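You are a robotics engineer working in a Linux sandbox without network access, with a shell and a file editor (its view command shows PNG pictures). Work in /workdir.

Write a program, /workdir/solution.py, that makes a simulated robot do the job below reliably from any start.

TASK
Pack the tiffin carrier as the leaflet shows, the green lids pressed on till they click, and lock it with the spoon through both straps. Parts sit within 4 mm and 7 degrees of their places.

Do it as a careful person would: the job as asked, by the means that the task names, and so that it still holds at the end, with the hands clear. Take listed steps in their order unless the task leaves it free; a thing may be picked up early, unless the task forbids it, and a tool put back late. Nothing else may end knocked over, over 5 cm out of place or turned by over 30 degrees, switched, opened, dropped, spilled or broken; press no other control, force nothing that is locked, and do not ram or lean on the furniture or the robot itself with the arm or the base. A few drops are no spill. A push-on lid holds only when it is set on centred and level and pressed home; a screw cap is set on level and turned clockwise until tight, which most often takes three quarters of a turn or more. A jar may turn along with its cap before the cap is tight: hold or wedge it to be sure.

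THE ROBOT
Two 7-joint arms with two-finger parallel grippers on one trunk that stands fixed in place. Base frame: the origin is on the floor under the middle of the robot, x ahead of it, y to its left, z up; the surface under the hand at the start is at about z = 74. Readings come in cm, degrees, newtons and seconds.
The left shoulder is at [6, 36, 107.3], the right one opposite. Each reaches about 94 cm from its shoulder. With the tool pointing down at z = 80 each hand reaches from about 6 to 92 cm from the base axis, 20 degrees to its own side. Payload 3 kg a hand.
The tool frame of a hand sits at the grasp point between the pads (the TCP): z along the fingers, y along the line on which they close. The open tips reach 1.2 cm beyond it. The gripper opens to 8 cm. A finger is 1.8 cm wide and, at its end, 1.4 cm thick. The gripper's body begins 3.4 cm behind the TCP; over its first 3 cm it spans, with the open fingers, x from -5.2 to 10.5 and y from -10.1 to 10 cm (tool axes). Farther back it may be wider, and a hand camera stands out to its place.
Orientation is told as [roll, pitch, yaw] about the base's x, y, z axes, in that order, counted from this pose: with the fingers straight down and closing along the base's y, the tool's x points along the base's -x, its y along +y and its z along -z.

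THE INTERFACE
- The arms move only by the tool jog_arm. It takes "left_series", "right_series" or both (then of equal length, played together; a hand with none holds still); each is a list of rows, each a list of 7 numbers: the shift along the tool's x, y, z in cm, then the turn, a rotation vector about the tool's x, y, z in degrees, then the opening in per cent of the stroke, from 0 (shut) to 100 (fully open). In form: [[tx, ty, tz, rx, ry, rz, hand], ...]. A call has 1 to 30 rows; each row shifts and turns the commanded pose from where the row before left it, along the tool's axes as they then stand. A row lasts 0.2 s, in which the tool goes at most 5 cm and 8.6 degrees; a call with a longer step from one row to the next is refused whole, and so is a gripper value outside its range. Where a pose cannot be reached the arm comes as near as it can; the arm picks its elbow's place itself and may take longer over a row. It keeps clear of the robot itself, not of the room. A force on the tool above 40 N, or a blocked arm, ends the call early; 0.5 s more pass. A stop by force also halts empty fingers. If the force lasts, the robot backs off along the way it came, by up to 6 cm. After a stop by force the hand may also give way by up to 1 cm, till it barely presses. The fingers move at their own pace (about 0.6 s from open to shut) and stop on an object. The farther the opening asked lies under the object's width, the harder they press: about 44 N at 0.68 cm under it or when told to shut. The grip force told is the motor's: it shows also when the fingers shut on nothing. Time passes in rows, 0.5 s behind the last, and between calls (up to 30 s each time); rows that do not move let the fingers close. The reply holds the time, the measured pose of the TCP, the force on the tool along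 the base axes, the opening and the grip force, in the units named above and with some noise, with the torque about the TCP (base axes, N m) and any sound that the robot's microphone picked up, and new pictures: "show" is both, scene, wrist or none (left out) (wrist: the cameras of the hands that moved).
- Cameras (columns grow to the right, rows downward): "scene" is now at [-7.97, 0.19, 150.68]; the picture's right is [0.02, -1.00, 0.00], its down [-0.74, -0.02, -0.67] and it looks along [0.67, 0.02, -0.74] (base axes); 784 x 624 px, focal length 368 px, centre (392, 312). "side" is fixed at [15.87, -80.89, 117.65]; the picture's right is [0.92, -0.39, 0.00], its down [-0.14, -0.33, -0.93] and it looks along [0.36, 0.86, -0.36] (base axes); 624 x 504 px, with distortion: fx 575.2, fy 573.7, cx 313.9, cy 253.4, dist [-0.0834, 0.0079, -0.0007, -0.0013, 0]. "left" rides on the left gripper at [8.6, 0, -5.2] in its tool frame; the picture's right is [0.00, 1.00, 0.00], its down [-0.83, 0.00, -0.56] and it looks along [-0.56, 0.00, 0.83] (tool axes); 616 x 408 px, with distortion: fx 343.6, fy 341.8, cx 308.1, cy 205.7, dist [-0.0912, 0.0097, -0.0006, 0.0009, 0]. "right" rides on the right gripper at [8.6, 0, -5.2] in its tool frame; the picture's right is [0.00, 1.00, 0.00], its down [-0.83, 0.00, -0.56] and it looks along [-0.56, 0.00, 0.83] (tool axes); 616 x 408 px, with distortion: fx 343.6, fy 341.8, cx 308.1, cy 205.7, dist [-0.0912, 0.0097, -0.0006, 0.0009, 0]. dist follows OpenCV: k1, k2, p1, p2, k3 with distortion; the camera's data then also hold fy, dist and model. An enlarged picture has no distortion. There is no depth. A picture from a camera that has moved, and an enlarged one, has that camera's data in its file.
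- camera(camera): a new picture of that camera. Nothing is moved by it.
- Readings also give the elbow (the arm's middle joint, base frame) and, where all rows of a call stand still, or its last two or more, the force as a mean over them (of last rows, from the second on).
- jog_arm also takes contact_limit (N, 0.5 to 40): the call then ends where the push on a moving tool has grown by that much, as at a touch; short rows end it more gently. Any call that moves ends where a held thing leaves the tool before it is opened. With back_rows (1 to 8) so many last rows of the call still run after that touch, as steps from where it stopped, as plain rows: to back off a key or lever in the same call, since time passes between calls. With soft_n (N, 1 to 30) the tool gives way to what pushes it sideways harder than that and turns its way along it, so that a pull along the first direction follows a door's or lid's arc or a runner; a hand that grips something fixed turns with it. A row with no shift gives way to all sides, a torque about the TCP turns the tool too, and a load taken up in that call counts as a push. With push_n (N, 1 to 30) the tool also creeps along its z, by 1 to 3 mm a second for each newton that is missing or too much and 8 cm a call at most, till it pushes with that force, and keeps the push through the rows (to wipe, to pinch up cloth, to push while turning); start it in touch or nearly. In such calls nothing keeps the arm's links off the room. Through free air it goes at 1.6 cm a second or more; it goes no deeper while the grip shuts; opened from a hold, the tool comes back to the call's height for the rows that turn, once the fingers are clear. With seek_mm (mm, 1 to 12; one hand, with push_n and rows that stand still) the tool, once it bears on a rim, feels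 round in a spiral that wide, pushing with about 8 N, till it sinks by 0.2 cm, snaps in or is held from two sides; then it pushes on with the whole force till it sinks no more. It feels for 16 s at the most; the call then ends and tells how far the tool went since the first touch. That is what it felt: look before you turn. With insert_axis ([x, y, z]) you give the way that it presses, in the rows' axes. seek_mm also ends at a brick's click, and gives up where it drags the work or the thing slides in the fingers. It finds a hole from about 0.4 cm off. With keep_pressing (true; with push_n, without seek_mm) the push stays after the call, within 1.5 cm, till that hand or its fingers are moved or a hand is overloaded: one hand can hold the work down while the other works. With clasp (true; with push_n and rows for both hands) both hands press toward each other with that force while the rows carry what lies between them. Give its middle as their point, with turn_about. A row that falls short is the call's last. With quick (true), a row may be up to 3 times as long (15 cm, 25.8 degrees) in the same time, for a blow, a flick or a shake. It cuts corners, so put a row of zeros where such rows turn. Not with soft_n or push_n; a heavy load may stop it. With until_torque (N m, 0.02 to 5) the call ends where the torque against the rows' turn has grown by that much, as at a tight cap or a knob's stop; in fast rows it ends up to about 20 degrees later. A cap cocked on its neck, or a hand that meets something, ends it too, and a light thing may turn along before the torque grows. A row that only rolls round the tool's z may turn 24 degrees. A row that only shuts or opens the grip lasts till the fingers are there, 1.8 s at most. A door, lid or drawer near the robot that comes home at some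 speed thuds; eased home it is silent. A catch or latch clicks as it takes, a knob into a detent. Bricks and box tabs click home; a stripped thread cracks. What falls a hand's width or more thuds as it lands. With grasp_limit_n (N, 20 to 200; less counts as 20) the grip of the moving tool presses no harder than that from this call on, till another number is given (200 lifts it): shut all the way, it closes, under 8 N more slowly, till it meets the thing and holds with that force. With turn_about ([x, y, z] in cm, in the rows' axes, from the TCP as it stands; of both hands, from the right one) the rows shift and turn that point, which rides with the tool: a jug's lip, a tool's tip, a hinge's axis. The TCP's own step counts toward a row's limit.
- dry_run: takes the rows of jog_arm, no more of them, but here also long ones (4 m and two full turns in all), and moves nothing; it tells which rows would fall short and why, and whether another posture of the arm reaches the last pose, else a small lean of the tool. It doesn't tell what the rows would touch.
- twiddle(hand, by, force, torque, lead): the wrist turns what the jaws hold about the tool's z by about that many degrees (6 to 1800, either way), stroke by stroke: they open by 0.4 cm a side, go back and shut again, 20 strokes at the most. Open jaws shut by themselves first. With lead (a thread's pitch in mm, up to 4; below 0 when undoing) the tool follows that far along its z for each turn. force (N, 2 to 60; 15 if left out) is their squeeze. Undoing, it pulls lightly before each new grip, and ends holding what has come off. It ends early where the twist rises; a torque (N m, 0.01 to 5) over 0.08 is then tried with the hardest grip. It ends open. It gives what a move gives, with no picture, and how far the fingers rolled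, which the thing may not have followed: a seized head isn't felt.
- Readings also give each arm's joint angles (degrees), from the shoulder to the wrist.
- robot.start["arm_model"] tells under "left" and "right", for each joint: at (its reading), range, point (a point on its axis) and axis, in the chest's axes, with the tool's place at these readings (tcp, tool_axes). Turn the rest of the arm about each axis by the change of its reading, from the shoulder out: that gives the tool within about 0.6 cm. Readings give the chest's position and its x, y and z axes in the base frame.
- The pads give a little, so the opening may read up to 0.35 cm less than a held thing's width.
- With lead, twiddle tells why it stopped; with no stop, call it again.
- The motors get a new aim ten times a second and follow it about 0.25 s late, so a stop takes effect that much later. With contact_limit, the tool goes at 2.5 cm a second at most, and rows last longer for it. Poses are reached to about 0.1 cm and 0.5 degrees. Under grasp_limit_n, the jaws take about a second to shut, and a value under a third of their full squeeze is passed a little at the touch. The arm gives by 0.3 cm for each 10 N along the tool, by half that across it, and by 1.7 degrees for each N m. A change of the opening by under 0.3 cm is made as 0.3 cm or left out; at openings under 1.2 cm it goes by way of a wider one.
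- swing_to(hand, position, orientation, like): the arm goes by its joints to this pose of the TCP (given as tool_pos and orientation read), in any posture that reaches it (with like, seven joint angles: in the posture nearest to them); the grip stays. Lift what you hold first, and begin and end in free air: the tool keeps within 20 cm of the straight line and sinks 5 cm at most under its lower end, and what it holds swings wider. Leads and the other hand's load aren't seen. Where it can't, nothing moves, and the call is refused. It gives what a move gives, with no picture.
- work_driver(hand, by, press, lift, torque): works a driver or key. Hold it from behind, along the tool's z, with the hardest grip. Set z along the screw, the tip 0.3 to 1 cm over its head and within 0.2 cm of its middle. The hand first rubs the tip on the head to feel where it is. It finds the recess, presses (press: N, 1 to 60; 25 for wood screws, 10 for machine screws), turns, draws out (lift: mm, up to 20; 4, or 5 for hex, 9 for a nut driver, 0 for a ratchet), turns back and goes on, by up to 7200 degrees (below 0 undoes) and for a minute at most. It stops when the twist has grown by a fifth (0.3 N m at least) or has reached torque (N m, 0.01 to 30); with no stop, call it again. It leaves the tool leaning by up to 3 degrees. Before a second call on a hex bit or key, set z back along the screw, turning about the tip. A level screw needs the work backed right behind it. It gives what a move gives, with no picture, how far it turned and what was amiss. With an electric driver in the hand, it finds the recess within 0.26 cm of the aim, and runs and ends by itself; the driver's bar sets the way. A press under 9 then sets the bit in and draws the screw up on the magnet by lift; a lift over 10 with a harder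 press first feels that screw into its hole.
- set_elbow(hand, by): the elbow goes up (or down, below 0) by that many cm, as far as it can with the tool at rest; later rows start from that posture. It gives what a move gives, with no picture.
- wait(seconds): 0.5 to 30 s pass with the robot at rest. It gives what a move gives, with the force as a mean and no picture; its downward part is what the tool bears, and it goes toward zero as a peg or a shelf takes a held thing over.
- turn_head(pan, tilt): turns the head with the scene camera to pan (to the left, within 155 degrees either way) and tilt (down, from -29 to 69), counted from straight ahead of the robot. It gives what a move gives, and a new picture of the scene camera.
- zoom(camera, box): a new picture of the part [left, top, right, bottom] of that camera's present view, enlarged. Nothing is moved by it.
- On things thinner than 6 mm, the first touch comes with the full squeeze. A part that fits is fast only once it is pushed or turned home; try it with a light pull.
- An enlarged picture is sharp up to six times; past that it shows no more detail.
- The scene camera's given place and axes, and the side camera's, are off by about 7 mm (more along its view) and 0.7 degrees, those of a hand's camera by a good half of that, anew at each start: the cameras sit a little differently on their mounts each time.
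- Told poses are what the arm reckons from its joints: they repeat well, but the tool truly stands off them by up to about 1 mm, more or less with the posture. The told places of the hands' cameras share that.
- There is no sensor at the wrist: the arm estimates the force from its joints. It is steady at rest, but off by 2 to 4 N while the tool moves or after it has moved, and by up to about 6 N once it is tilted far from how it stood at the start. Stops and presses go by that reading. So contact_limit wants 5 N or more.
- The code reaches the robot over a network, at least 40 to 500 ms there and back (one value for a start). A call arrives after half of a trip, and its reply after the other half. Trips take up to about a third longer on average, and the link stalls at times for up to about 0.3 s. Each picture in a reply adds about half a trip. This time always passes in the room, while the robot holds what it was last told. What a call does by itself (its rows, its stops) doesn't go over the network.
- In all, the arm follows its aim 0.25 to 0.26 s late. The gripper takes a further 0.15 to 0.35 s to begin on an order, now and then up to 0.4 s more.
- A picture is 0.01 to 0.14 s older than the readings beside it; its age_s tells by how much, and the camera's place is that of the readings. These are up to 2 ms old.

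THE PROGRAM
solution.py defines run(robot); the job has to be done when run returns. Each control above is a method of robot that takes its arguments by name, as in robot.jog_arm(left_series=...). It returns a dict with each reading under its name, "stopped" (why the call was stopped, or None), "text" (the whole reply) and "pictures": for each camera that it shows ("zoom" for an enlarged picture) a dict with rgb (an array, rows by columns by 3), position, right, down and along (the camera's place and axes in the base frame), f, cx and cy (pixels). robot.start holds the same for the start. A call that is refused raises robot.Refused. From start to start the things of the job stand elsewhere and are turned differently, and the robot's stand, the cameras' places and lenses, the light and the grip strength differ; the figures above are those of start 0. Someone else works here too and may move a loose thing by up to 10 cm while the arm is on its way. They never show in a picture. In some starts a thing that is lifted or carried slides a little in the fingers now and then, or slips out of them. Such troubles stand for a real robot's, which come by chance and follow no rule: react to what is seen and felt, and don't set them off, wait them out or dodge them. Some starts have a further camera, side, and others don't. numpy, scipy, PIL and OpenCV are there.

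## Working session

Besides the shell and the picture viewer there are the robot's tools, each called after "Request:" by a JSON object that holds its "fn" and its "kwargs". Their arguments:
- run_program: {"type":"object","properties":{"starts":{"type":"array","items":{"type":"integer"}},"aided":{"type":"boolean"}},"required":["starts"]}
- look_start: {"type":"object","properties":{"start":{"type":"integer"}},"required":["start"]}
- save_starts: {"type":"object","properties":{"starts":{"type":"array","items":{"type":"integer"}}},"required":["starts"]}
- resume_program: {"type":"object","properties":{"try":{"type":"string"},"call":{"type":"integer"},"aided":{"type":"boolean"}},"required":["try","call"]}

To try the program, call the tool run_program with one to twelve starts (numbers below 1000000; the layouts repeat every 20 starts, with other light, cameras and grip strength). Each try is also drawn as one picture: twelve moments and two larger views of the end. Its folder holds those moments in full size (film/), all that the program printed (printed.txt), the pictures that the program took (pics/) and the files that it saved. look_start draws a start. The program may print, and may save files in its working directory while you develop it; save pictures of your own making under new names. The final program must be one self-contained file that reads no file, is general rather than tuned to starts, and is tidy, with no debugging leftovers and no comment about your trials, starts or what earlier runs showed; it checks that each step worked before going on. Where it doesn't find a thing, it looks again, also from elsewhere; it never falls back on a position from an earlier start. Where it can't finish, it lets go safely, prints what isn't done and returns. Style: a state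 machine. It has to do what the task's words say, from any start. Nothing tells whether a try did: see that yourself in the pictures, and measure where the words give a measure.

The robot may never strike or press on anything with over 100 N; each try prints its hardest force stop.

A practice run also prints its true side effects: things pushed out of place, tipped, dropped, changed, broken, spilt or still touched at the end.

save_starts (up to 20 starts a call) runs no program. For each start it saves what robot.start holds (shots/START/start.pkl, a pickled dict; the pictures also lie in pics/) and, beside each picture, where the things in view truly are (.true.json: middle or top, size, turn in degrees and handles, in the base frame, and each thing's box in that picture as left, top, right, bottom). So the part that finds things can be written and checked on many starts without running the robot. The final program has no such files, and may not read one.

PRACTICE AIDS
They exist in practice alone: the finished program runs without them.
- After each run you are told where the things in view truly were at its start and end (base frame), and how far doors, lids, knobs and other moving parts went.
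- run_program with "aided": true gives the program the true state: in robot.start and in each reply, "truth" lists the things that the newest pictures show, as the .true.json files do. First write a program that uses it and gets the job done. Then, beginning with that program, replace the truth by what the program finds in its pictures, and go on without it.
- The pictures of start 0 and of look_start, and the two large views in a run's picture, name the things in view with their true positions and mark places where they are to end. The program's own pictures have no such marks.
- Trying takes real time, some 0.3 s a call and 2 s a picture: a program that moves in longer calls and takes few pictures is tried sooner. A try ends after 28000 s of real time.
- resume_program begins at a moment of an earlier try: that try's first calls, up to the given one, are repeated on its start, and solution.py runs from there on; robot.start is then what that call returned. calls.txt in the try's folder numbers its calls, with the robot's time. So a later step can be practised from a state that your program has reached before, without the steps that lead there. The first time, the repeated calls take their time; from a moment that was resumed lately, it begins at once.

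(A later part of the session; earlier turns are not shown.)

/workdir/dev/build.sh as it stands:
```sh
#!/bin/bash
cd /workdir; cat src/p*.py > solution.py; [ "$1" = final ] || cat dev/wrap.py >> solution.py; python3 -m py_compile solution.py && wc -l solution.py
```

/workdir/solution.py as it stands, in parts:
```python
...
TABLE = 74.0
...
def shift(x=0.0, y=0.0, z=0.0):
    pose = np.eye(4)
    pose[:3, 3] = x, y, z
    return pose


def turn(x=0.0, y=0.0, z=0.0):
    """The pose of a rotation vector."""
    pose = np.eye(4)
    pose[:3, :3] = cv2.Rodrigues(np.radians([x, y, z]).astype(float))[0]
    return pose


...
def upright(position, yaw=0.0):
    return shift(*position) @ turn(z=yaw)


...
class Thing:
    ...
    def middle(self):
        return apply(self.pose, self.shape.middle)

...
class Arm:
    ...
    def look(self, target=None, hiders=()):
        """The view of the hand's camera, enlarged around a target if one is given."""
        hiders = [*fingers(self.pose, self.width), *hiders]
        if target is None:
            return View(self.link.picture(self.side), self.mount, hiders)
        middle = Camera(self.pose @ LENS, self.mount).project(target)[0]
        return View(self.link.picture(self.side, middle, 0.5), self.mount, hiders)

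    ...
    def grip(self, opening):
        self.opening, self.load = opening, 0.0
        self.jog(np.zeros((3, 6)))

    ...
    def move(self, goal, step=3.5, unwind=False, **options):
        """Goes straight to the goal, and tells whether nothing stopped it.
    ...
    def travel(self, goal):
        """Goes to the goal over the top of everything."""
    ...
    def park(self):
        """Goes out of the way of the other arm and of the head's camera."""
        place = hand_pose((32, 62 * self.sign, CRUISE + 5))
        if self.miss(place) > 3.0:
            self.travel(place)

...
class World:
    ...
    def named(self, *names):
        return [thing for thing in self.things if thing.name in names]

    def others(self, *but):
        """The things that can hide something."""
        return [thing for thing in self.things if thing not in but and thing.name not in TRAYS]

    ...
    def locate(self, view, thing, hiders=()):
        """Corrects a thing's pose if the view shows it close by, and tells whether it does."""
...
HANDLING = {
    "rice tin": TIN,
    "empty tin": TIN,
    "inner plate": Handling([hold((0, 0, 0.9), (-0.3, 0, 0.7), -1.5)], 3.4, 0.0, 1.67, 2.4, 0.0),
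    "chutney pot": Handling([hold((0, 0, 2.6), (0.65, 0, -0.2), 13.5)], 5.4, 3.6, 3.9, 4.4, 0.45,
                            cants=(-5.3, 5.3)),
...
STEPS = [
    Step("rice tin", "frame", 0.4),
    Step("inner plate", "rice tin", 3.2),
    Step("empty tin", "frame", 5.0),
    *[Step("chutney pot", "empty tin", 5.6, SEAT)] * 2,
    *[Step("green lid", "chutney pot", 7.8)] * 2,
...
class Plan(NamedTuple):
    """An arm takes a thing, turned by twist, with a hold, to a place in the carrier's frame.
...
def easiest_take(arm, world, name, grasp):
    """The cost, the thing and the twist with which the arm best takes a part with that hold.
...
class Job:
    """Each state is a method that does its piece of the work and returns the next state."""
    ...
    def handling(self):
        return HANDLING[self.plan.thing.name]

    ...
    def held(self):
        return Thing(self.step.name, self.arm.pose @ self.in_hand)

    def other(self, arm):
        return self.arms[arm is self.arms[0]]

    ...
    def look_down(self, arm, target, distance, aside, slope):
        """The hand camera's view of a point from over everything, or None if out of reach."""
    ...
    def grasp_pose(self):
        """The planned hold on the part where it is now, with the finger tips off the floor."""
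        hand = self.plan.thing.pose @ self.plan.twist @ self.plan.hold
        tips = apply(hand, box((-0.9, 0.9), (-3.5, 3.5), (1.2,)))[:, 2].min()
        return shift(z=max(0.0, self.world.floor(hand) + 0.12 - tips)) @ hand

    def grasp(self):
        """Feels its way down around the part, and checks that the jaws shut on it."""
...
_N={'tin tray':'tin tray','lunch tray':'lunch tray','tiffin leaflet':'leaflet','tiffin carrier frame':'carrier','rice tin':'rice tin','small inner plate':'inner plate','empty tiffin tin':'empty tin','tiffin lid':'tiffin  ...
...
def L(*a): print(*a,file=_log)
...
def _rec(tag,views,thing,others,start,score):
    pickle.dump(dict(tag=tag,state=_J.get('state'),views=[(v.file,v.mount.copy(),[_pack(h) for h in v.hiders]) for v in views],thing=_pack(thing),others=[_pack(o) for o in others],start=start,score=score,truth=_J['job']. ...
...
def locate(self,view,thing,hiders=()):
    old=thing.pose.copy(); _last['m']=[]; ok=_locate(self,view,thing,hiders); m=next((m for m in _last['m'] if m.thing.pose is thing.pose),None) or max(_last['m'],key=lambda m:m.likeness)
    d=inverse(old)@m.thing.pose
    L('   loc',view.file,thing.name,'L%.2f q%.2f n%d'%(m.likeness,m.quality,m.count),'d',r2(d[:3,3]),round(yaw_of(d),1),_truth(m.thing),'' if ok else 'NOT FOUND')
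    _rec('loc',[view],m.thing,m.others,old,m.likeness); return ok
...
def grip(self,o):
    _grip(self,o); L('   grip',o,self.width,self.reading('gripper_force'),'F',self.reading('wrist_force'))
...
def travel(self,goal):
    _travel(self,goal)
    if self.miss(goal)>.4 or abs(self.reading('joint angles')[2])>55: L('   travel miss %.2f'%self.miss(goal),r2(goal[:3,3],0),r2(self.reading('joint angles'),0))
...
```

```bash
cd /workdir && rm -rf dev/src_054 && cp -r src dev/src_054 && cat > dev/drops.py <<'E'

# ======== drop statistics ========
def _true_things(self,name):
    return [t for t in self.link.state.get('truth') or [] if _N.get(t['name'])==name]
def _ch(self):
    rng=np.random.default_rng(int(abs(self.link.robot.start['left_tool_pos'][0])*100)); world=self.world; out=[]
    for rnd in range(4):
        for name in ('spoon','green lid','chutney pot','idli','inner plate','tiffin lid'):
            for thing in list(world.named(name)):
                if getattr(thing,'bad',0): continue
                self.todo=[next(s for s in STEPS if s.name==name)]
                keep=world.things; world.things=[t for t in keep if t.name!=name or t is thing]+[Thing('x',t.pose,t.shape) for t in keep if t.name==name and t is not thing]
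                opts=[(*easiest_take(a,world,name,g),a,g) for a in self.arms for g in HANDLING[name].holds]; world.things=keep
                cost,_,twist,arm,g=min(opts,key=lambda o:o[0])
                if cost>12: continue
                self.plan=Plan(cost,arm,thing,twist,g,np.eye(4),np.eye(4))
                try:
                    self.other(arm).park(); arm.opening=self.handling.wide; arm.travel(shift(z=8)@self.grasp_pose())
                    if not world.locate(arm.look(),thing): continue
                    if self.grasp()!=self.lift: continue
                    h=rng.uniform(10,27); p0=self.held.pose[:3,3].copy()
                    arm.move(shift(z=3)@arm.pose,step=.8); arm.move(shift(z=h-3)@arm.pose)
                    arm.grip(min(8,arm.width+1.5))
                except Slipped: h=-1
                arm.opening=8.0
                vs=[v for v in (self.look_down(arm,(*p0[:2],TABLE),36,a,75) for a in (0,-90)) if v]
                ts=_true_things(self,name); others=[t for t in world.named(name)]
                ts=[t for t in ts if all(np.linalg.norm(np.array(t['centre'][:2])-o.middle[:2])>1.5 for o in others)]
                if not ts: out.append('%s h%.0f LOST'%(name,h)); continue
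                t=min(ts,key=lambda t:np.linalg.norm(np.array(t['centre'][:2])-p0[:2]))
                out.append('%s h%.0f t%.0f d%.0f'%(name[:7],h,t['tilt'],np.linalg.norm(np.array(t['centre'][:2])-thing.middle[:2])))
                L('DROP',name,[v.file for v in vs],h,t)
                _rec('drop',vs,thing,world.others(),p0,t)
                pose=upright((*t['centre'][:2],t['foot_top_z'][0]),t['yaw'])
                if name=='spoon': pose=pose@shift(7.6,0,0)@turn(z=180)
                new=Thing(name,pose); new.bad=t['tilt']>8 or t['foot_top_z'][0]>75.6; world.things.append(new)
    print(' | '.join(sorted(out)))
Job.choose=_ch
E
dev/build.sh && cat dev/drops.py >> solution.py
```

```text
2273 solution.py
```

Request:
{"fn": "run_program", "kwargs": {"starts": [3,7,10,15], "aided": true}}

```text
start 3: the program ran to its end; ended at 1295 s after 776 calls; force stops 0; side effects: tf pot1 was dropped, not set down; tf lid was dropped, not set down; tf pot0 was dropped, not set down; picture: runs/055_start3/film.png
truly, at the start (base frame, cm): tiffin carrier frame middle [50.1, -17.9, 83.3], turned 94.0 degrees; rice tin middle [36.5, 2.4, 77.0], turned -93.0 degrees; small inner plate middle [54.0, -54.5, 75.2], turned -90.0 degrees; empty tiffin tin middle [37.3, 18.8, 77.0], turned -93.0 degrees; empty tiffin tin middle [52.1, 1.6, 77.0], turned -93.0 degrees; tiffin lid middle [52.8, 18.0, 75.6], turned -93.0 degrees; tiffin handle middle [57.3, -39.7, 77.3], turned -103.0 degrees; long locking spoon middle [33.3, -45.8, 75.7], turned -90.0 degrees; chutney pot middle [40.3, -34.7, 75.7], turned -90.0 degrees; small white idli middle [44.0, -50.6, 75.5], turned -179.0 degrees; chutney pot middle [40.3, -42.2, 75.7], turned -90.0 degrees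; small white idli middle [41.8, -57.2, 75.5], turned -90.0 degrees; green pot lid middle [48.1, -34.7, 74.9], turned -90.0 degrees; green pot lid middle [48.7, -43.2, 74.9], turned -70.0 degrees; lunch tray middle [44.8, -45.7, 74.9], turned -90.0 degrees; tiffin leaflet middle [74.4, -21.1, 87.3], turned -86.0 degrees
truly, at the end (base frame, cm): tiffin carrier frame middle [50.1, -17.9, 83.3], turned 94.0 degrees; rice tin middle [36.5, 2.4, 77.0], turned -93.0 degrees; small inner plate middle [53.5, -54.5, 75.2], turned -90.0 degrees; empty tiffin tin middle [37.3, 18.8, 77.0], turned -93.0 degrees; empty tiffin tin middle [52.1, 1.6, 77.0], turned -93.0 degrees; tiffin lid middle [53.1, 18.3, 75.6], turned -93.0 degrees; tiffin handle middle [57.3, -39.7, 77.3], turned -103.0 degrees; long locking spoon middle [33.3, -45.8, 75.7], turned -90.0 degrees; chutney pot middle [39.9, -34.8, 75.7], turned -90.0 degrees; small white idli middle [43.7, -50.4, 75.5], turned -177.0 degrees; chutney pot middle [40.2, -42.1, 75.7], turned -90.0 degrees; small white idli middle [41.5, -57.1, 75.5], turned -90.0 degrees; green pot lid middle [47.7, -34.6, 74.9], turned -90.0 degrees; green pot lid middle [48.5, -43.4, 74.9], turned -70.0 degrees; tin tray middle [44.7, 10.2, 74.7], turned -93.0 degrees; lunch tray middle [44.8, -45.7, 74.9], turned -90.0 degrees
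chutney h10 t0 d0 | chutney h12 t0 d0 | chutney h13 t0 d0 | chutney h14 t0 d0 | chutney h18 t0 d0 | chutney h20 t0 d0 | chutney h21 t0 d0 | chutney h22 t0 d0 | green l h11 t0 d0 | green l h12 t0 d0 | green l h15 t0 d0 | green l h17 t0 d0 | green l h19 t0 d0 | green l h21 t0 d0 | green l h22 t0 d0 | green l h23 t0 d0 | idli h12 t0 d0 | idli h15 t0 d0 | idli h20 t0 d0 | idli h21 t0 d0 | idli h22 t0 d0 | idli h22 t0 d0 | idli h25 t0 d0 | idli h25 t0 d0 | inner p h13 t0 d0 | inner p h19 t0 d0 | inner p h23 t0 d0 | inner p h24 t0 d0 | tiffin  h11 t0 d0 | tiffin  h15 t0 d0 | tiffin  h17 t0 d0 | tiffin  h19 t0 d0
t=1294 cpu=50 calls=776

start 7: the program ran to its end; ended at 1354 s after 768 calls; force stops 0; side effects: tf pot0 was dropped, not set down; tf pot1 was dropped, not set down; tf lid was dropped, not set down; picture: runs/055_start7/film.png
truly, at the start (base frame, cm): tiffin carrier frame middle [64.3, -4.4, 83.3], turned -7.0 degrees; rice tin middle [51.5, 17.2, 77.0], turned -94.0 degrees; small inner plate middle [67.5, -39.0, 75.2], turned -94.0 degrees; empty tiffin tin middle [52.5, 33.6, 77.0], turned -94.0 degrees; empty tiffin tin middle [66.6, 14.1, 77.0], turned -67.0 degrees; tiffin lid middle [68.1, 32.6, 75.6], turned -94.0 degrees; tiffin handle middle [70.5, -23.5, 77.3], turned -94.0 degrees; long locking spoon middle [47.5, -28.8, 75.7], turned -94.0 degrees; chutney pot middle [55.3, -18.2, 75.7], turned -94.0 degrees; small white idli middle [81.5, -38.2, 75.1], turned 1.0 degrees; chutney pot middle [55.9, -30.5, 75.7], turned 25.0 degrees; small white idli middle [55.1, -40.7, 75.5], turned -94.0 degrees; green pot lid middle [63.1, -18.8, 74.9], turned -94.0 degrees; green pot lid middle [62.5, -26.3, 74.9], turned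 -94.0 degrees; lunch tray middle [59.0, -29.5, 74.9], turned -94.0 degrees; tin tray middle [59.8, 24.9, 74.7], turned -94.0 degrees
truly, at the end (base frame, cm): tiffin carrier frame middle [64.3, -4.4, 83.3], turned -7.0 degrees; rice tin middle [51.5, 17.2, 77.0], turned -94.0 degrees; small inner plate middle [60.5, -35.9, 75.2], turned -99.0 degrees; empty tiffin tin middle [52.5, 33.6, 77.0], turned -94.0 degrees; empty tiffin tin middle [66.6, 14.1, 77.0], turned -67.0 degrees; tiffin lid middle [68.2, 32.7, 75.6], turned -94.0 degrees; tiffin handle middle [70.5, -23.5, 77.3], turned -94.0 degrees; long locking spoon middle [47.3, -28.7, 75.7], turned -97.0 degrees; chutney pot middle [55.0, -18.5, 75.7], turned -95.0 degrees; small white idli middle [81.5, -38.0, 75.1], turned 1.0 degrees; chutney pot middle [55.8, -30.4, 75.7], turned 24.0 degrees; small white idli middle [54.8, -40.8, 75.5], turned -94.0 degrees; green pot lid middle [63.0, -18.9, 74.9], turned -94.0 degrees; green pot lid middle [62.3, -26.3, 74.9], turned -94.0 degrees; tin tray middle [59.8, 24.9, 74.7], turned -94.0 degrees; yellow t-shirt middle [65.4, 71.7, 76.8], its own corners (two of the hem, then the upper outer ends) [[63.1, 66.6, 74.1], [57.6, 76.8, 74.2], [57.2, 76.1, 74.2], [70.1, 69.3, 74.1]], the middle of its top edge [71.2, 76.5, 74.5], 19% lying open
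chutney h16 t0 d0 | chutney h17 t0 d0 | chutney h18 t0 d0 | chutney h20 t0 d0 | chutney h21 t0 d0 | chutney h21 t0 d0 | chutney h24 t0 d0 | chutney h25 t0 d0 | green l h13 t0 d0 | green l h14 t0 d0 | green l h20 t0 d0 | green l h21 t0 d0 | green l h22 t0 d0 | green l h26 t0 d0 | green l h26 t0 d0 | green l h26 t0 d0 | idli h12 t0 d0 | idli h13 t0 d0 | idli h14 t0 d0 | idli h15 t0 d0 | idli h21 t0 d0 | idli h22 t0 d0 | idli h22 t0 d0 | idli h24 t0 d0 | spoon h10 t0 d0 | spoon h12 t0 d0 | spoon h15 t0 d0 | spoon h15 t0 d0 | tiffin  h12 t0 d0 | tiffin  h14 t0 d0 | tiffin  h20 t0 d0 | tiffin  h24 t0 d0
t=1353 cpu=60 calls=768

start 10: the program ran to its end; ended at 1527 s after 778 calls; force stops 0; side effects: tf pot1 was dropped, not set down; tf pot0 was dropped, not set down; tf lid was dropped, not set down; picture: runs/055_start10/film.png
truly, at the start (base frame, cm): tiffin carrier frame middle [50.5, -4.5, 83.3], turned -108.0 degrees; rice tin middle [37.0, 14.1, 77.0], turned -90.0 degrees; small inner plate middle [54.0, -39.5, 75.2], turned -90.0 degrees; empty tiffin tin middle [37.0, 30.5, 77.0], turned -90.0 degrees; empty tiffin tin middle [51.8, 17.2, 77.0], turned -94.0 degrees; tiffin lid middle [53.3, 32.9, 75.6], turned 110.0 degrees; tiffin handle middle [55.8, -23.9, 77.3], turned -90.0 degrees; long locking spoon middle [33.3, -30.8, 75.7], turned -90.0 degrees; chutney pot middle [40.3, -19.7, 75.7], turned -90.0 degrees; small white idli middle [41.8, -34.7, 75.5], turned -90.0 degrees; chutney pot middle [40.5, -25.6, 75.7], turned -171.0 degrees; small white idli middle [41.8, -42.2, 75.5], turned -90.0 degrees; green pot lid middle [48.1, -19.7, 74.9], turned -90.0 degrees; green pot lid middle [48.1, -27.2, 74.9], turned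 -90.0 degrees; lunch tray middle [44.8, -30.7, 74.9], turned -90.0 degrees; tin tray middle [44.8, 22.3, 74.7], turned -90.0 degrees
truly, at the end (base frame, cm): tiffin carrier frame middle [50.5, -4.5, 83.3], turned -108.0 degrees; rice tin middle [37.0, 14.1, 77.0], turned -90.0 degrees; small inner plate middle [51.1, -38.6, 75.2], turned -89.0 degrees; empty tiffin tin middle [37.0, 30.5, 77.0], turned -90.0 degrees; empty tiffin tin middle [51.8, 17.2, 77.0], turned -94.0 degrees; tiffin lid middle [53.5, 32.9, 75.6], turned 108.0 degrees; tiffin handle middle [55.8, -23.9, 77.3], turned -90.0 degrees; long locking spoon middle [33.3, -30.8, 75.7], turned -92.0 degrees; chutney pot middle [39.9, -19.6, 75.7], turned -91.0 degrees; small white idli middle [41.2, -34.4, 75.5], turned -92.0 degrees; chutney pot middle [40.3, -25.6, 75.7], turned -171.0 degrees; small white idli middle [41.5, -42.1, 75.5], turned -90.0 degrees; green pot lid middle [48.1, -19.8, 74.9], turned -90.0 degrees; green pot lid middle [47.9, -27.1, 74.9], turned -90.0 degrees; tin tray middle [44.8, 22.3, 74.7], turned -90.0 degrees; yellow t-shirt middle [50.4, 71.7, 76.8], its own corners (two of the hem, then the upper outer ends) [[48.1, 66.6, 74.1], [42.6, 76.8, 74.2], [42.2, 76.1, 74.2], [55.1, 69.3, 74.1]], the middle of its top edge [56.2, 76.5, 74.5], 19% lying open
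chutney h11 t0 d0 | chutney h16 t0 d0 | chutney h18 t0 d0 | chutney h22 t0 d0 | chutney h23 t0 d0 | chutney h25 t0 d0 | chutney h25 t0 d0 | chutney h26 t0 d0 | green l h11 t0 d0 | green l h11 t0 d0 | green l h11 t0 d0 | green l h16 t0 d0 | green l h17 t0 d0 | green l h18 t0 d0 | green l h19 t0 d0 | green l h21 t0 d0 | idli h10 t0 d0 | idli h10 t0 d0 | idli h10 t0 d0 | idli h13 t0 d0 | idli h15 t0 d0 | idli h18 t0 d0 | idli h19 t0 d0 | idli h26 t0 d0 | spoon h14 t0 d0 | spoon h22 t0 d0 | spoon h24 t0 d0 | spoon h25 t0 d0 | tiffin  h15 t0 d0 | tiffin  h20 t0 d0 | tiffin  h25 t2 d0 | tiffin  h27 t0 d0
t=1526 cpu=47 calls=778

start 15: the program ran to its end; ended at 1519 s after 832 calls; force stops 0; side effects: tf pot0 was dropped, not set down; tf pot1 was dropped, not set down; tf lid was dropped, not set down; picture: runs/055_start15/film.png
truly, at the start (base frame, cm): tiffin carrier frame middle [57.4, -3.3, 83.3], turned -62.0 degrees; rice tin middle [45.1, 19.6, 77.0], turned -98.0 degrees; small inner plate middle [64.0, -39.5, 75.2], turned -90.0 degrees; empty tiffin tin middle [47.4, 35.8, 77.0], turned -98.0 degrees; empty tiffin tin middle [60.5, 17.4, 77.0], turned -98.0 degrees; tiffin lid middle [62.8, 33.6, 75.6], turned -98.0 degrees; tiffin handle middle [65.8, -23.9, 77.3], turned -90.0 degrees; long locking spoon middle [43.3, -30.8, 75.7], turned -90.0 degrees; chutney pot middle [50.3, -19.7, 75.7], turned -90.0 degrees; small white idli middle [73.5, -36.2, 75.1], turned 5.0 degrees; chutney pot middle [50.3, -27.2, 75.7], turned -90.0 degrees; small white idli middle [51.8, -42.2, 75.5], turned -90.0 degrees; green pot lid middle [58.1, -19.7, 74.9], turned -90.0 degrees; green pot lid middle [60.0, -29.5, 74.9], turned 85.0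 degrees; lunch tray middle [54.8, -30.7, 74.9], turned -90.0 degrees; tin tray middle [53.9, 26.6, 74.7], turned -98.0 degrees
truly, at the end (base frame, cm): tiffin carrier frame middle [57.4, -3.3, 83.3], turned -62.0 degrees; rice tin middle [45.1, 19.6, 77.0], turned -98.0 degrees; small inner plate middle [63.6, -39.2, 75.2], turned -90.0 degrees; empty tiffin tin middle [47.4, 35.8, 77.0], turned -98.0 degrees; empty tiffin tin middle [60.5, 17.4, 77.0], turned -98.0 degrees; tiffin lid middle [62.9, 33.8, 75.6], turned -98.0 degrees; tiffin handle middle [65.8, -23.9, 77.3], turned -90.0 degrees; long locking spoon middle [42.8, -32.7, 76.3], turned -93.0 degrees; chutney pot middle [50.2, -19.9, 75.7], turned -90.0 degrees; small white idli middle [73.2, -36.0, 75.1], turned 5.0 degrees; chutney pot middle [50.2, -27.3, 75.7], turned -92.0 degrees; small white idli middle [51.5, -42.2, 75.5], turned -90.0 degrees; green pot lid middle [57.9, -19.7, 74.9], turned -90.0 degrees; green pot lid middle [59.9, -29.4, 74.9], turned 93.0 degrees; tin tray middle [53.9, 26.6, 74.7], turned -98.0 degrees; yellow t-shirt middle [60.4, 71.7, 76.8], its own corners (two of the hem, then the upper outer ends) [[58.1, 66.6, 74.1], [52.6, 76.8, 74.2], [52.2, 76.1, 74.2], [65.1, 69.3, 74.1]], the middle of its top edge [66.2, 76.5, 74.5], 19% lying open
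chutney h-1 t0 d0 | chutney h12 t0 d0 | chutney h13 t0 d0 | chutney h13 t0 d0 | chutney h20 t0 d0 | chutney h24 t0 d0 | chutney h24 t0 d0 | chutney h25 t0 d0 | green l h13 t0 d0 | green l h13 t0 d0 | green l h14 t0 d0 | green l h17 t0 d0 | green l h20 t0 d0 | green l h23 t0 d0 | green l h23 t0 d0 | green l h25 t0 d0 | idli h11 t0 d0 | idli h17 t0 d0 | idli h21 t0 d0 | idli h23 t0 d0 | idli h23 t0 d0 | idli h24 t0 d0 | idli h25 t0 d0 | idli h26 t0 d0 | inner p h13 t0 d0 | inner p h18 t0 d0 | inner p h20 t0 d0 | inner p h21 t0 d0 | spoon h-1 t11 d2 | spoon h10 t0 d0 | spoon h15 t0 d0 | tiffin  h14 t0 d0 | tiffin  h14 t0 d0 | tiffin  h16 t0 d0 | tiffin  h23 t0 d0
t=1519 cpu=53 calls=832
```

```bash
cd /workdir && cat dev/build.sh && wc -l src/*.py && awk 'length>100' src/*.py | head; diff -r src dev/src_054 && echo same
```

```text
#!/bin/bash
cd /workdir; cat src/p*.py > solution.py; [ "$1" = final ] || cat dev/wrap.py >> solution.py; python3 -m py_compile solution.py && wc -l solution.py
  109 src/p0_base.py
  350 src/p1_shapes.py
  355 src/p2_vision.py
  277 src/p3_arm.py
  190 src/p4_world.py
  256 src/p5_plan.py
  610 src/p6_job.py
 2147 total
same
```

```bash
cd /workdir && cat src/p0_base.py src/p1_shapes.py
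```

```text
"""Packs the tiffin carrier in the leaflet's order and locks it with the spoon.

Lengths are in cm and angles in degrees. A pose is a 4x4 matrix. A thing's own
frame has its origin under its middle, z up and x along its straps, ears or shaft.
"""
import collections
import itertools
import operator
from typing import NamedTuple

import cv2
import numpy as np
from scipy.spatial import ConvexHull, cKDTree
from scipy.spatial.transform import Rotation

TABLE = 74.0
TRAY_FLOOR = TABLE + 0.4
CRUISE = TABLE + 29.0
# With the hand at this height the wrist is level with the shoulder, and closest to it.
CRAMPED = TABLE + 12.0
# The middle of what both hands reach with ease.
WORK_MIDDLE = np.array([50.0, 0.0, 0.0])


# ---------------------------------------------------------------- geometry

def shift(x=0.0, y=0.0, z=0.0):
    pose = np.eye(4)
    pose[:3, 3] = x, y, z
    return pose


def turn(x=0.0, y=0.0, z=0.0):
    """The pose of a rotation vector."""
    pose = np.eye(4)
    pose[:3, :3] = cv2.Rodrigues(np.radians([x, y, z]).astype(float))[0]
    return pose


def turn_of(pose):
    return Rotation.from_matrix(pose[:3, :3]).as_rotvec(degrees=True)


def inverse(pose):
    return np.linalg.inv(pose)


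def apply(pose, points):
    return np.asarray(points, float) @ pose[:3, :3].T + pose[:3, 3]


def unit(vectors):
    return vectors / (np.linalg.norm(vectors, axis=-1, keepdims=True) + 1e-12)


def wrap(angle):
    return (angle + 180.0) % 360.0 - 180.0


def yaw_of(pose):
    """The part of a pose's rotation that is about the vertical."""
    return np.degrees(np.arctan2(pose[1, 0] - pose[0, 1], pose[0, 0] + pose[1, 1]))


def tilt_of(pose):
    return np.degrees(np.arccos(np.clip(pose[2, 2], -1.0, 1.0)))


def upright(position, yaw=0.0):
    return shift(*position) @ turn(z=yaw)


def gap(a, b):
    """The horizontal distance between two poses."""
    return float(np.linalg.norm(a[:2, 3] - b[:2, 3]))


def alike(a, b, distance, angle):
    """Whether two poses, their heights aside, are within that distance and angle."""
    return gap(a, b) < distance and np.linalg.norm(turn_of(inverse(a) @ b)) < angle


DOWN = np.diag([-1.0, 1.0, -1.0, 1.0])


def hand_pose(position, yaw=0.0, lean=0.0):
    """Fingers down and camera facing yaw; lean raises the camera's side."""
    return upright(position, yaw) @ turn(y=lean) @ DOWN


LENS = np.array([[0.0, -0.8275, -0.5615, 8.6], [1.0, 0.0, 0.0, 0.0],
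                 [0.0, -0.5615, 0.8275, -5.2], [0.0, 0.0, 0.0, 1.0]])


def look_pose(target, distance, heading, slope):
    """The hand pose whose camera faces heading and looks down on target by slope."""
    pose = hand_pose((0, 0, 0), heading, slope - 55.84)
    pose[:3, 3] = np.asarray(target) - apply(pose @ LENS, (0, 0, distance))
    return pose


def abreast(pose, other):
    """The pose, slid along its own x till it is abreast of the other."""
    return pose @ shift(x=(inverse(pose) @ other)[0, 3])


def raised(pose, z):
    """The pose at another height."""
    return shift(z=z - pose[2, 3]) @ pose


# ---------------------------------------------------------------- the parts' shapes

def circle(radius, z, x=0.0, count=48):
    angles = (np.arange(count) + 0.5) * 2 * np.pi / count
    return np.c_[x + radius * np.cos(angles), radius * np.sin(angles), np.full(count, z)]


def barrel(*profile):
    """The corners of a solid of revolution, from (radius, z) pairs."""
    return np.vstack([circle(radius, z) for radius, z in profile])


def box(xs, ys, zs):
    return np.array(list(itertools.product(xs, ys, zs)), float)


def oblong(xs, ys, z):
    return np.array([(xs[i], ys[j], z) for i, j in ((0, 0), (1, 0), (1, 1), (0, 1))], float)


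def both_ends(*point_sets):
    return [np.array(points) * (s, s, 1) for points in point_sets for s in (1, -1)]


def along(loop, step):
    """Evenly spread points on a closed loop of corners, and the loop's direction at each."""
    loop = np.asarray(loop, float)
    sides = np.roll(loop, -1, axis=0) - loop
    lengths = np.linalg.norm(sides, axis=1)
    ends = np.cumsum(lengths)
    count = max(int(ends[-1] / step), 8)
    marks = (np.arange(count) + 0.5) * ends[-1] / count
    side = np.searchsorted(ends, marks)
    left = ((ends[side] - marks) / lengths[side])[:, None]
    return loop[side] + (1 - left) * sides[side], unit(sides[side])


def planes(corners):
    return np.unique(ConvexHull(corners).equations.round(5), axis=0)


def fence(loop):
    """Points on the wall that hangs down from a level loop."""
    top = along(loop, 0.35)[0]
    return np.vstack([top - (0, 0, drop) for drop in np.arange(0.0, top[0, 2], 0.7)])


def pillar(corners):
    """Points on the upright prism around a convex solid."""
    loop = corners[ConvexHull(corners[:, :2]).vertices]
    loop[:, 2] = corners[:, 2].max()
    middle = loop.mean(axis=0)
    tops = [along(middle + part * (loop - middle), 0.9)[0] for part in (0.25, 0.5, 0.75)]
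    return np.vstack([fence(loop), *tops])


def disc(colour, radius, z):
    inside = np.vstack([circle(0.75 * radius, z, count=12), circle(0.45 * radius, z, count=6)])
    return colour, inside, circle(radius + 1.0, z, count=16)


class Shape:
    """What a part looks like and the room that it takes.

    loops: sharp edges. outlined: convex solids whose silhouette shows. solids: other convex
    solids. tube: (radius, height) of an open wall. blob: a colour, points that have it and
    points around that don't. spots: further (colour, points) pairs.
    period: the turn after which it looks the same, 0 if it is round.
    """

    def __init__(self, loops=(), outlined=(), solids=(), tube=None, blob=None, spots=(), period=0,
                 room=None):
        self.loops, self.outlined, self.tube = loops, outlined, tube
        self.blob, self.spots, self.period = blob, spots, period
        self.colours = [blob[:2], *spots] if blob else []
        solids = [*outlined, *solids]
        self.hulls = [planes(corners) for corners in solids]
        if room is None:
            room = [pillar(corners) for corners in solids]
            if tube:
                room += [fence(circle(tube[0] - wall, tube[1])) for wall in (0.0, 0.22)]
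        self.take_room(room)

    def take_room(self, clouds):
        self.room = np.vstack(clouds)
        self.middle = (self.room.min(axis=0) + self.room.max(axis=0)) / 2
        self.radius = np.linalg.norm(self.room - self.middle, axis=1).max()

    def edges(self, eye, step):
        """Points and directions of the edges as seen from eye, all in the part's frame."""
        loops = list(self.loops)
        for corners in self.outlined:
            ahead = unit(corners.mean(axis=0) - eye)
            across = np.linalg.svd(ahead[None])[2][1:]
            flat = (corners - eye) @ across.T / ((corners - eye) @ ahead)[:, None]
            loops.append(corners[cv2.convexHull(np.float32(flat), returnPoints=False)[:, 0]])
        points, directions = zip(*(along(loop, step) for loop in loops))
        return np.vstack(points), np.vstack(directions)

    def hides(self, points, eye):
        """Which of the points it hides from eye, all in the part's frame."""
        rays = unit(eye - points)
        starts = points + 0.2 * rays
        hidden = np.zeros(len(points), bool)
        ahead = np.maximum(((self.middle - starts) * rays).sum(axis=1), 0.0)[:, None]
        near = np.linalg.norm(starts + ahead * rays - self.middle, axis=1) < self.radius
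        if not near.any():
            return hidden
        starts, rays = starts[near], rays[near]
        for hull in self.hulls:
            outside = starts @ hull[:, :3].T + hull[:, 3] + 0.02
            rate = rays @ hull[:, :3].T + 1e-9
            enter = np.where(rate < 0, -outside / rate, 0.0).max(axis=1)
            leave = np.where(rate > 0, -outside / rate, 1e9).min(axis=1)
            hidden[near] |= leave > np.maximum(enter, 0.0)
        if self.tube:
            a = (rays[:, :2] ** 2).sum(axis=1) + 1e-9
            b = (starts[:, :2] * rays[:, :2]).sum(axis=1)
            root = b * b - a * ((starts[:, :2] ** 2).sum(axis=1) - (self.tube[0] - 0.1) ** 2)
            for sign in (-1, 1):
                way = (-b + sign * np.sqrt(np.abs(root))) / a
                z = starts[:, 2] + way * rays[:, 2]
                hidden[near] |= (root > 0) & (way > 0) & (z > 0) & (z < self.tube[1] + 0.05)
        return hidden


STRAP = 5.85
SHOULDER = 16.8
STRAP_TOP = 18.7
HOLE = (17.1, 17.73)
SEAT = 2.55
BAR = 4.95


def frame_shape():
    thick = (STRAP - 0.15, STRAP + 0.15)
    strap = np.vstack([box(thick, (-1.175, 1.175), (1.0, 16.55)),
                       box(thick, (-1.05, 1.05), (SHOULDER,))])
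    tongue = np.vstack([box(thick, (-0.875, 0.875), (SHOULDER, 18.05)),
                        box((STRAP - 0.1, STRAP + 0.1), (-0.5, 0.5), (STRAP_TOP,))])
    holes = [oblong((-0.53, 0.53), HOLE, x)[:, (2, 0, 1)] for x in thick]
    tip = oblong((STRAP - 0.1, STRAP + 0.1), (-0.5, 0.5), STRAP_TOP)
    return Shape(loops=[circle(5.55, 0.95), *both_ends(tip, *holes)],
                 outlined=both_ends(strap, tongue), tube=(5.55, 0.9), period=180,
                 blob=disc("steel", 5.55, 0.9),
                 room=[fence(circle(5.55, 0.95)),
                       *map(fence, both_ends(tip, oblong(thick, (-0.875, 0.875), 18.05),
                                             oblong(thick, (-1.175, 1.175), SHOULDER)))])


def tin_shape(filling):
    tops = [oblong((5.35, 6.67), ys, 4.6) for ys in ((1.31, 1.66), (-1.66, -1.31))]
    ears = [np.vstack([top, top - (0, 0, 2.0)]) for top in tops]
    loops = [circle(5.5, 5.2), circle(5.3, 5.2), *both_ends(*tops)]
    if filling == "steel":
        loops += both_ends(circle(2.22, 1.1, SEAT), circle(2.46, 1.1, SEAT))
    return Shape(loops=loops, solids=[*both_ends(*ears), barrel((5.3, 0.0), (5.3, 0.55))],
                 tube=(5.5, 5.2), period=180, blob=disc(filling, 5.5, 5.2))


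def idli_shape(colour):
    return Shape(outlined=[barrel((1.2, 0), (1.92, 0.4), (2.25, 1.15), (1.9, 1.8), (1.0, 2.2))],
                 blob=disc(colour, 2.25, 1.4))


HANDLE_BAR = barrel((0.5, -4), (0.76, -3.75), (0.76, 3.75), (0.5, 4))[:, (2, 0, 1)] + (0, 0, BAR)
HANDLE_FOOT = box((-6.9, 6.9), (-1.6, 1.6), (0.0, 0.3))
# The handle's pose, from the spot under its bar, if it lies on its side.
ON_SIDE = shift(z=1.16) @ turn(x=95.0) @ shift(z=-BAR)


def bar_blob(height):
    return "black", circle(0.3, height, count=6), circle(2.0, height, count=16)


def handle_shape():
    return Shape(loops=[oblong((-6.9, 6.9), (-1.6, 1.6), 0.3),
                        *both_ends(oblong((STRAP - 0.25, STRAP + 0.25), (-0.97, 0.97), 0.3))],
                 outlined=[HANDLE_BAR], solids=[HANDLE_FOOT], period=180, blob=bar_blob(BAR),
                 spots=[("black", box((-3, -1.5, 1.5, 3), (0,), (BAR,)))])


def toppled_handle_shape():
    wires = both_ends(*(box((4.17, 4.43), (y - 0.13, y + 0.13), (0.9, 3.1)) for y in (-1.2, 1.2)))
    height = apply(ON_SIDE, (0, 0, BAR))[2]
    return Shape(loops=[apply(ON_SIDE, box((-6.9, 6.9), (1.6,), (0.0,)))],
                 outlined=[apply(ON_SIDE, corners) for corners in (HANDLE_BAR, *wires)],
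                 solids=[apply(ON_SIDE, HANDLE_FOOT)], period=360, blob=bar_blob(height),
                 spots=[("black", box((-3, -1.5, 1.5, 3), (0,), (height,))),
                        ("steel", apply(ON_SIDE, box((-4, -2, 0, 2, 4), (1.6,), (0.2,))))])


SPOON_TIP = np.array([17.3, 0.0, 0.6])


def spoon_shape():
    """Its origin is under the bowl, and its x points to the tip."""
    side = np.array([(2.15, 0.4, 0.72), (SPOON_TIP[0] - 0.8, 0.4, 0.72), (SPOON_TIP[0], 0.2, 0.72)])
    shaft = np.vstack([side, side[::-1] * (1, -1, 1)])
    bowl = barrel((1.0, 0.73), (0.7, 0.3), (0.25, 0.0)) * (2.18, 1.57, 1)
    return Shape(loops=[shaft], outlined=[bowl, np.vstack([shaft, shaft - (0, 0, 0.25)])],
                 period=360, blob=disc("steel", 1.9, 0.7),
                 spots=[("steel", box((4, 7, 10, 13, 16), (0,), (0.7,)))])


def tray_shape(length):
    def rim(inset, z):
        corner = circle(1.8 - inset, z, count=24)
        return corner + np.sign(corner) * (length / 2 - 1.8, 14.2, 0)

    return Shape(outlined=[np.vstack([rim(0.0, 1.4), rim(0.0, 1.0), rim(0.5, 0.0)])], period=180,
                 blob=("red", along(rim(1.2, 0.6), 3.0)[0], along(rim(-1.5, 0.6), 3.0)[0]),
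                 room=[fence(rim(0.0, 1.4)), fence(rim(0.6, 1.4))])


def leaflet_shape():
    front = np.array([(-21, -9.65, 0), (21, -9.65, 0), (21, 4.4, 26.5), (-21, 4.4, 26.5)], float)
    levels = [oblong((-21, 21), (14.05 * part - 9.65, 9.65), 26.5 * part)
              for part in np.linspace(0, 1, 24)]
    marks = np.linspace(-19.5, 19.5, 14)
    return Shape(loops=[front], solids=[np.vstack([front, front[:2] * (1, -1, 1)])], period=360,
                 blob=("paper", box(marks, (-8.8,), (1.6,)),
                       np.vstack([box(marks, (-12,), (0,)), box((-23, 23), (-9, -8, -7), (2,))])),
                 room=[along(level, 1.0)[0] for level in levels])


SHAPES = {
    "leaflet": leaflet_shape(),
    "tin tray": tray_shape(33.0),
    "lunch tray": tray_shape(31.0),
    "frame": frame_shape(),
    "rice tin": tin_shape("yellow"),
    "empty tin": tin_shape("steel"),
    "inner plate": Shape(loops=[circle(4.95, 0.3)],
                         solids=[barrel((4.95, 0), (4.95, 0.3)), barrel((0.83, 0.3), (0.83, 1.6))],
                         blob=disc("steel", 4.95, 0.3),
                         spots=[("steel", circle(0.3, 1.2, count=4))]),
    "tiffin lid": Shape(loops=[circle(5.55, 0.85)],
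                        outlined=[barrel((1.14, 1.1), (1.14, 2.4), (1.0, 2.55))],
                        solids=[barrel((5.55, 0), (5.55, 0.85))],
                        blob=disc("steel", 5.55, 0.9),
                        spots=[("black", circle(0.5, 1.8, count=4))]),
    "chutney pot": Shape(loops=[circle(1.95, 2.6), circle(1.79, 2.6)],
                         solids=[barrel((1.96, 0), (1.96, 2.6))],
                         blob=disc("lime", 1.9, 2.6)),
    "green lid": Shape(outlined=[barrel((2.29, 0), (2.29, 1.1))],
                       blob=disc("green", 2.3, 0.8)),
    "idli": idli_shape("white"),
    "handle": handle_shape(),
    "toppled handle": toppled_handle_shape(),
    "spoon": spoon_shape(),
}
# In a tin, only its tint against the bare steel tells an idli from the empty ring of a seat.
AMID_STEEL = {"idli": idli_shape("cream")}
BARE_STEEL = box((-2, -1, 0, 1, 2), (-4.6, -4.0, -3.4, 3.4, 4.0, 4.6), (0.6, 2.4, 3.9))
TRAYS = ("lunch tray", "tin tray")
FIXTURES = ("leaflet", *TRAYS)


def forms(name):
    """The names that a part goes by, upright and toppled."""
    return [form for form in (name, f"toppled {name}") if form in SHAPES] or [name]


class Thing:
    def __init__(self, name, pose, shape=None):
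        self.name, self.pose = name, pose
        self.shape = shape or SHAPES[name]

    def at(self, pose):
        return Thing(self.name, pose, self.shape)

    @property
    def room(self):
        return apply(self.pose, self.shape.room)

    @property
    def middle(self):
        return apply(self.pose, self.shape.middle)

    def hides(self, points, eye):
        back = inverse(self.pose)
        return self.shape.hides(apply(back, points), apply(back, eye))


class Stack(Shape):
    """The frame and what is packed in it, as one shape; the parts' poses are in its frame."""

    def __init__(self, parts):
        self.parts, self.period = parts, 180
        self.blob, self.spots, self.colours = parts[0].shape.blob, (), ()
        self.take_room([part.room for part in parts])

    def edges(self, eye, step):
        points, directions = [], []
        for part in self.parts:
            own = part.shape.edges(apply(inverse(part.pose), eye), step)
            points.append(apply(part.pose, own[0]))
            directions.append(own[1] @ part.pose[:3, :3].T)
        return np.vstack(points), np.vstack(directions)

    def hides(self, points, eye):
        return np.any([part.hides(points, eye) for part in self.parts], axis=0)


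# ---------------------------------------------------------------- the hand's shape

def prism(*levels):
    """A convex solid in the tool's frame, from (distance behind the TCP, xs, ys) levels."""
    return np.vstack([box(xs, ys, (-back,)) for back, xs, ys in levels])


def slab(outline, half_width):
    return np.vstack([box((x,), (-half_width, half_width), (-back,)) for x, back in outline])


def solid_shape(solids):
    return Shape(solids=solids, room=solids)


PALM = solid_shape([
    prism((3.4, (-2.0, 2.0), (-10.3, 10.2)), (8.5, (-3.16, 3.16), (-10.4, 10.2)),
          (12.6, (-3.16, 3.16), (-10.4, 10.2))),
    box((-5.25, -2.8), (-1.75, 1.75), (-4.4, -8.2)),
    slab([(8.0, 6.83), (8.4, 7.77), (3.2, 9.77), (2.8, 8.83)], 0.5),
    slab([(11.1, 6.8), (9.3, 8.15), (7.55, 6.2), (9.4, 4.8)], 1.35),
    np.vstack([circle(4.5, -10.9, count=16), circle(4.5, -26.0, count=16)]),
    box((-4.3, 4.3), (-10.0, 0.0), (-10.9, -15.5))])
FINGER = solid_shape([
    box((-0.9, 0.9), (0.0, 1.4), (1.2, -0.6)),
    prism((0.6, (-0.9, 0.9), (0.8, 1.4)), (2.3, (-1.05, 1.05), (1.2, 2.56)),
          (3.4, (-1.05, 1.05), (1.2, 2.58)))])


def fingers(hand, width):
    return [Thing("finger", hand @ turn(z=side) @ shift(y=width / 2), FINGER) for side in (0, 180)]


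def clearance(hand, width, points, enough=3.0):
    """How far the hand stays from the points."""
    points = points[np.linalg.norm(points - apply(hand, (0, 0, -8)), axis=1) < 17 + enough]
    least = enough
    for part in (Thing("palm", hand, PALM), *fingers(hand, width)):
        local, shape = apply(inverse(part.pose), points), part.shape
        local = local[np.linalg.norm(local - shape.middle, axis=1) < shape.radius + enough]
        for hull in shape.hulls:
            least = (local @ hull[:, :3].T + hull[:, 3]).max(axis=1).min(initial=least)
    return least
```

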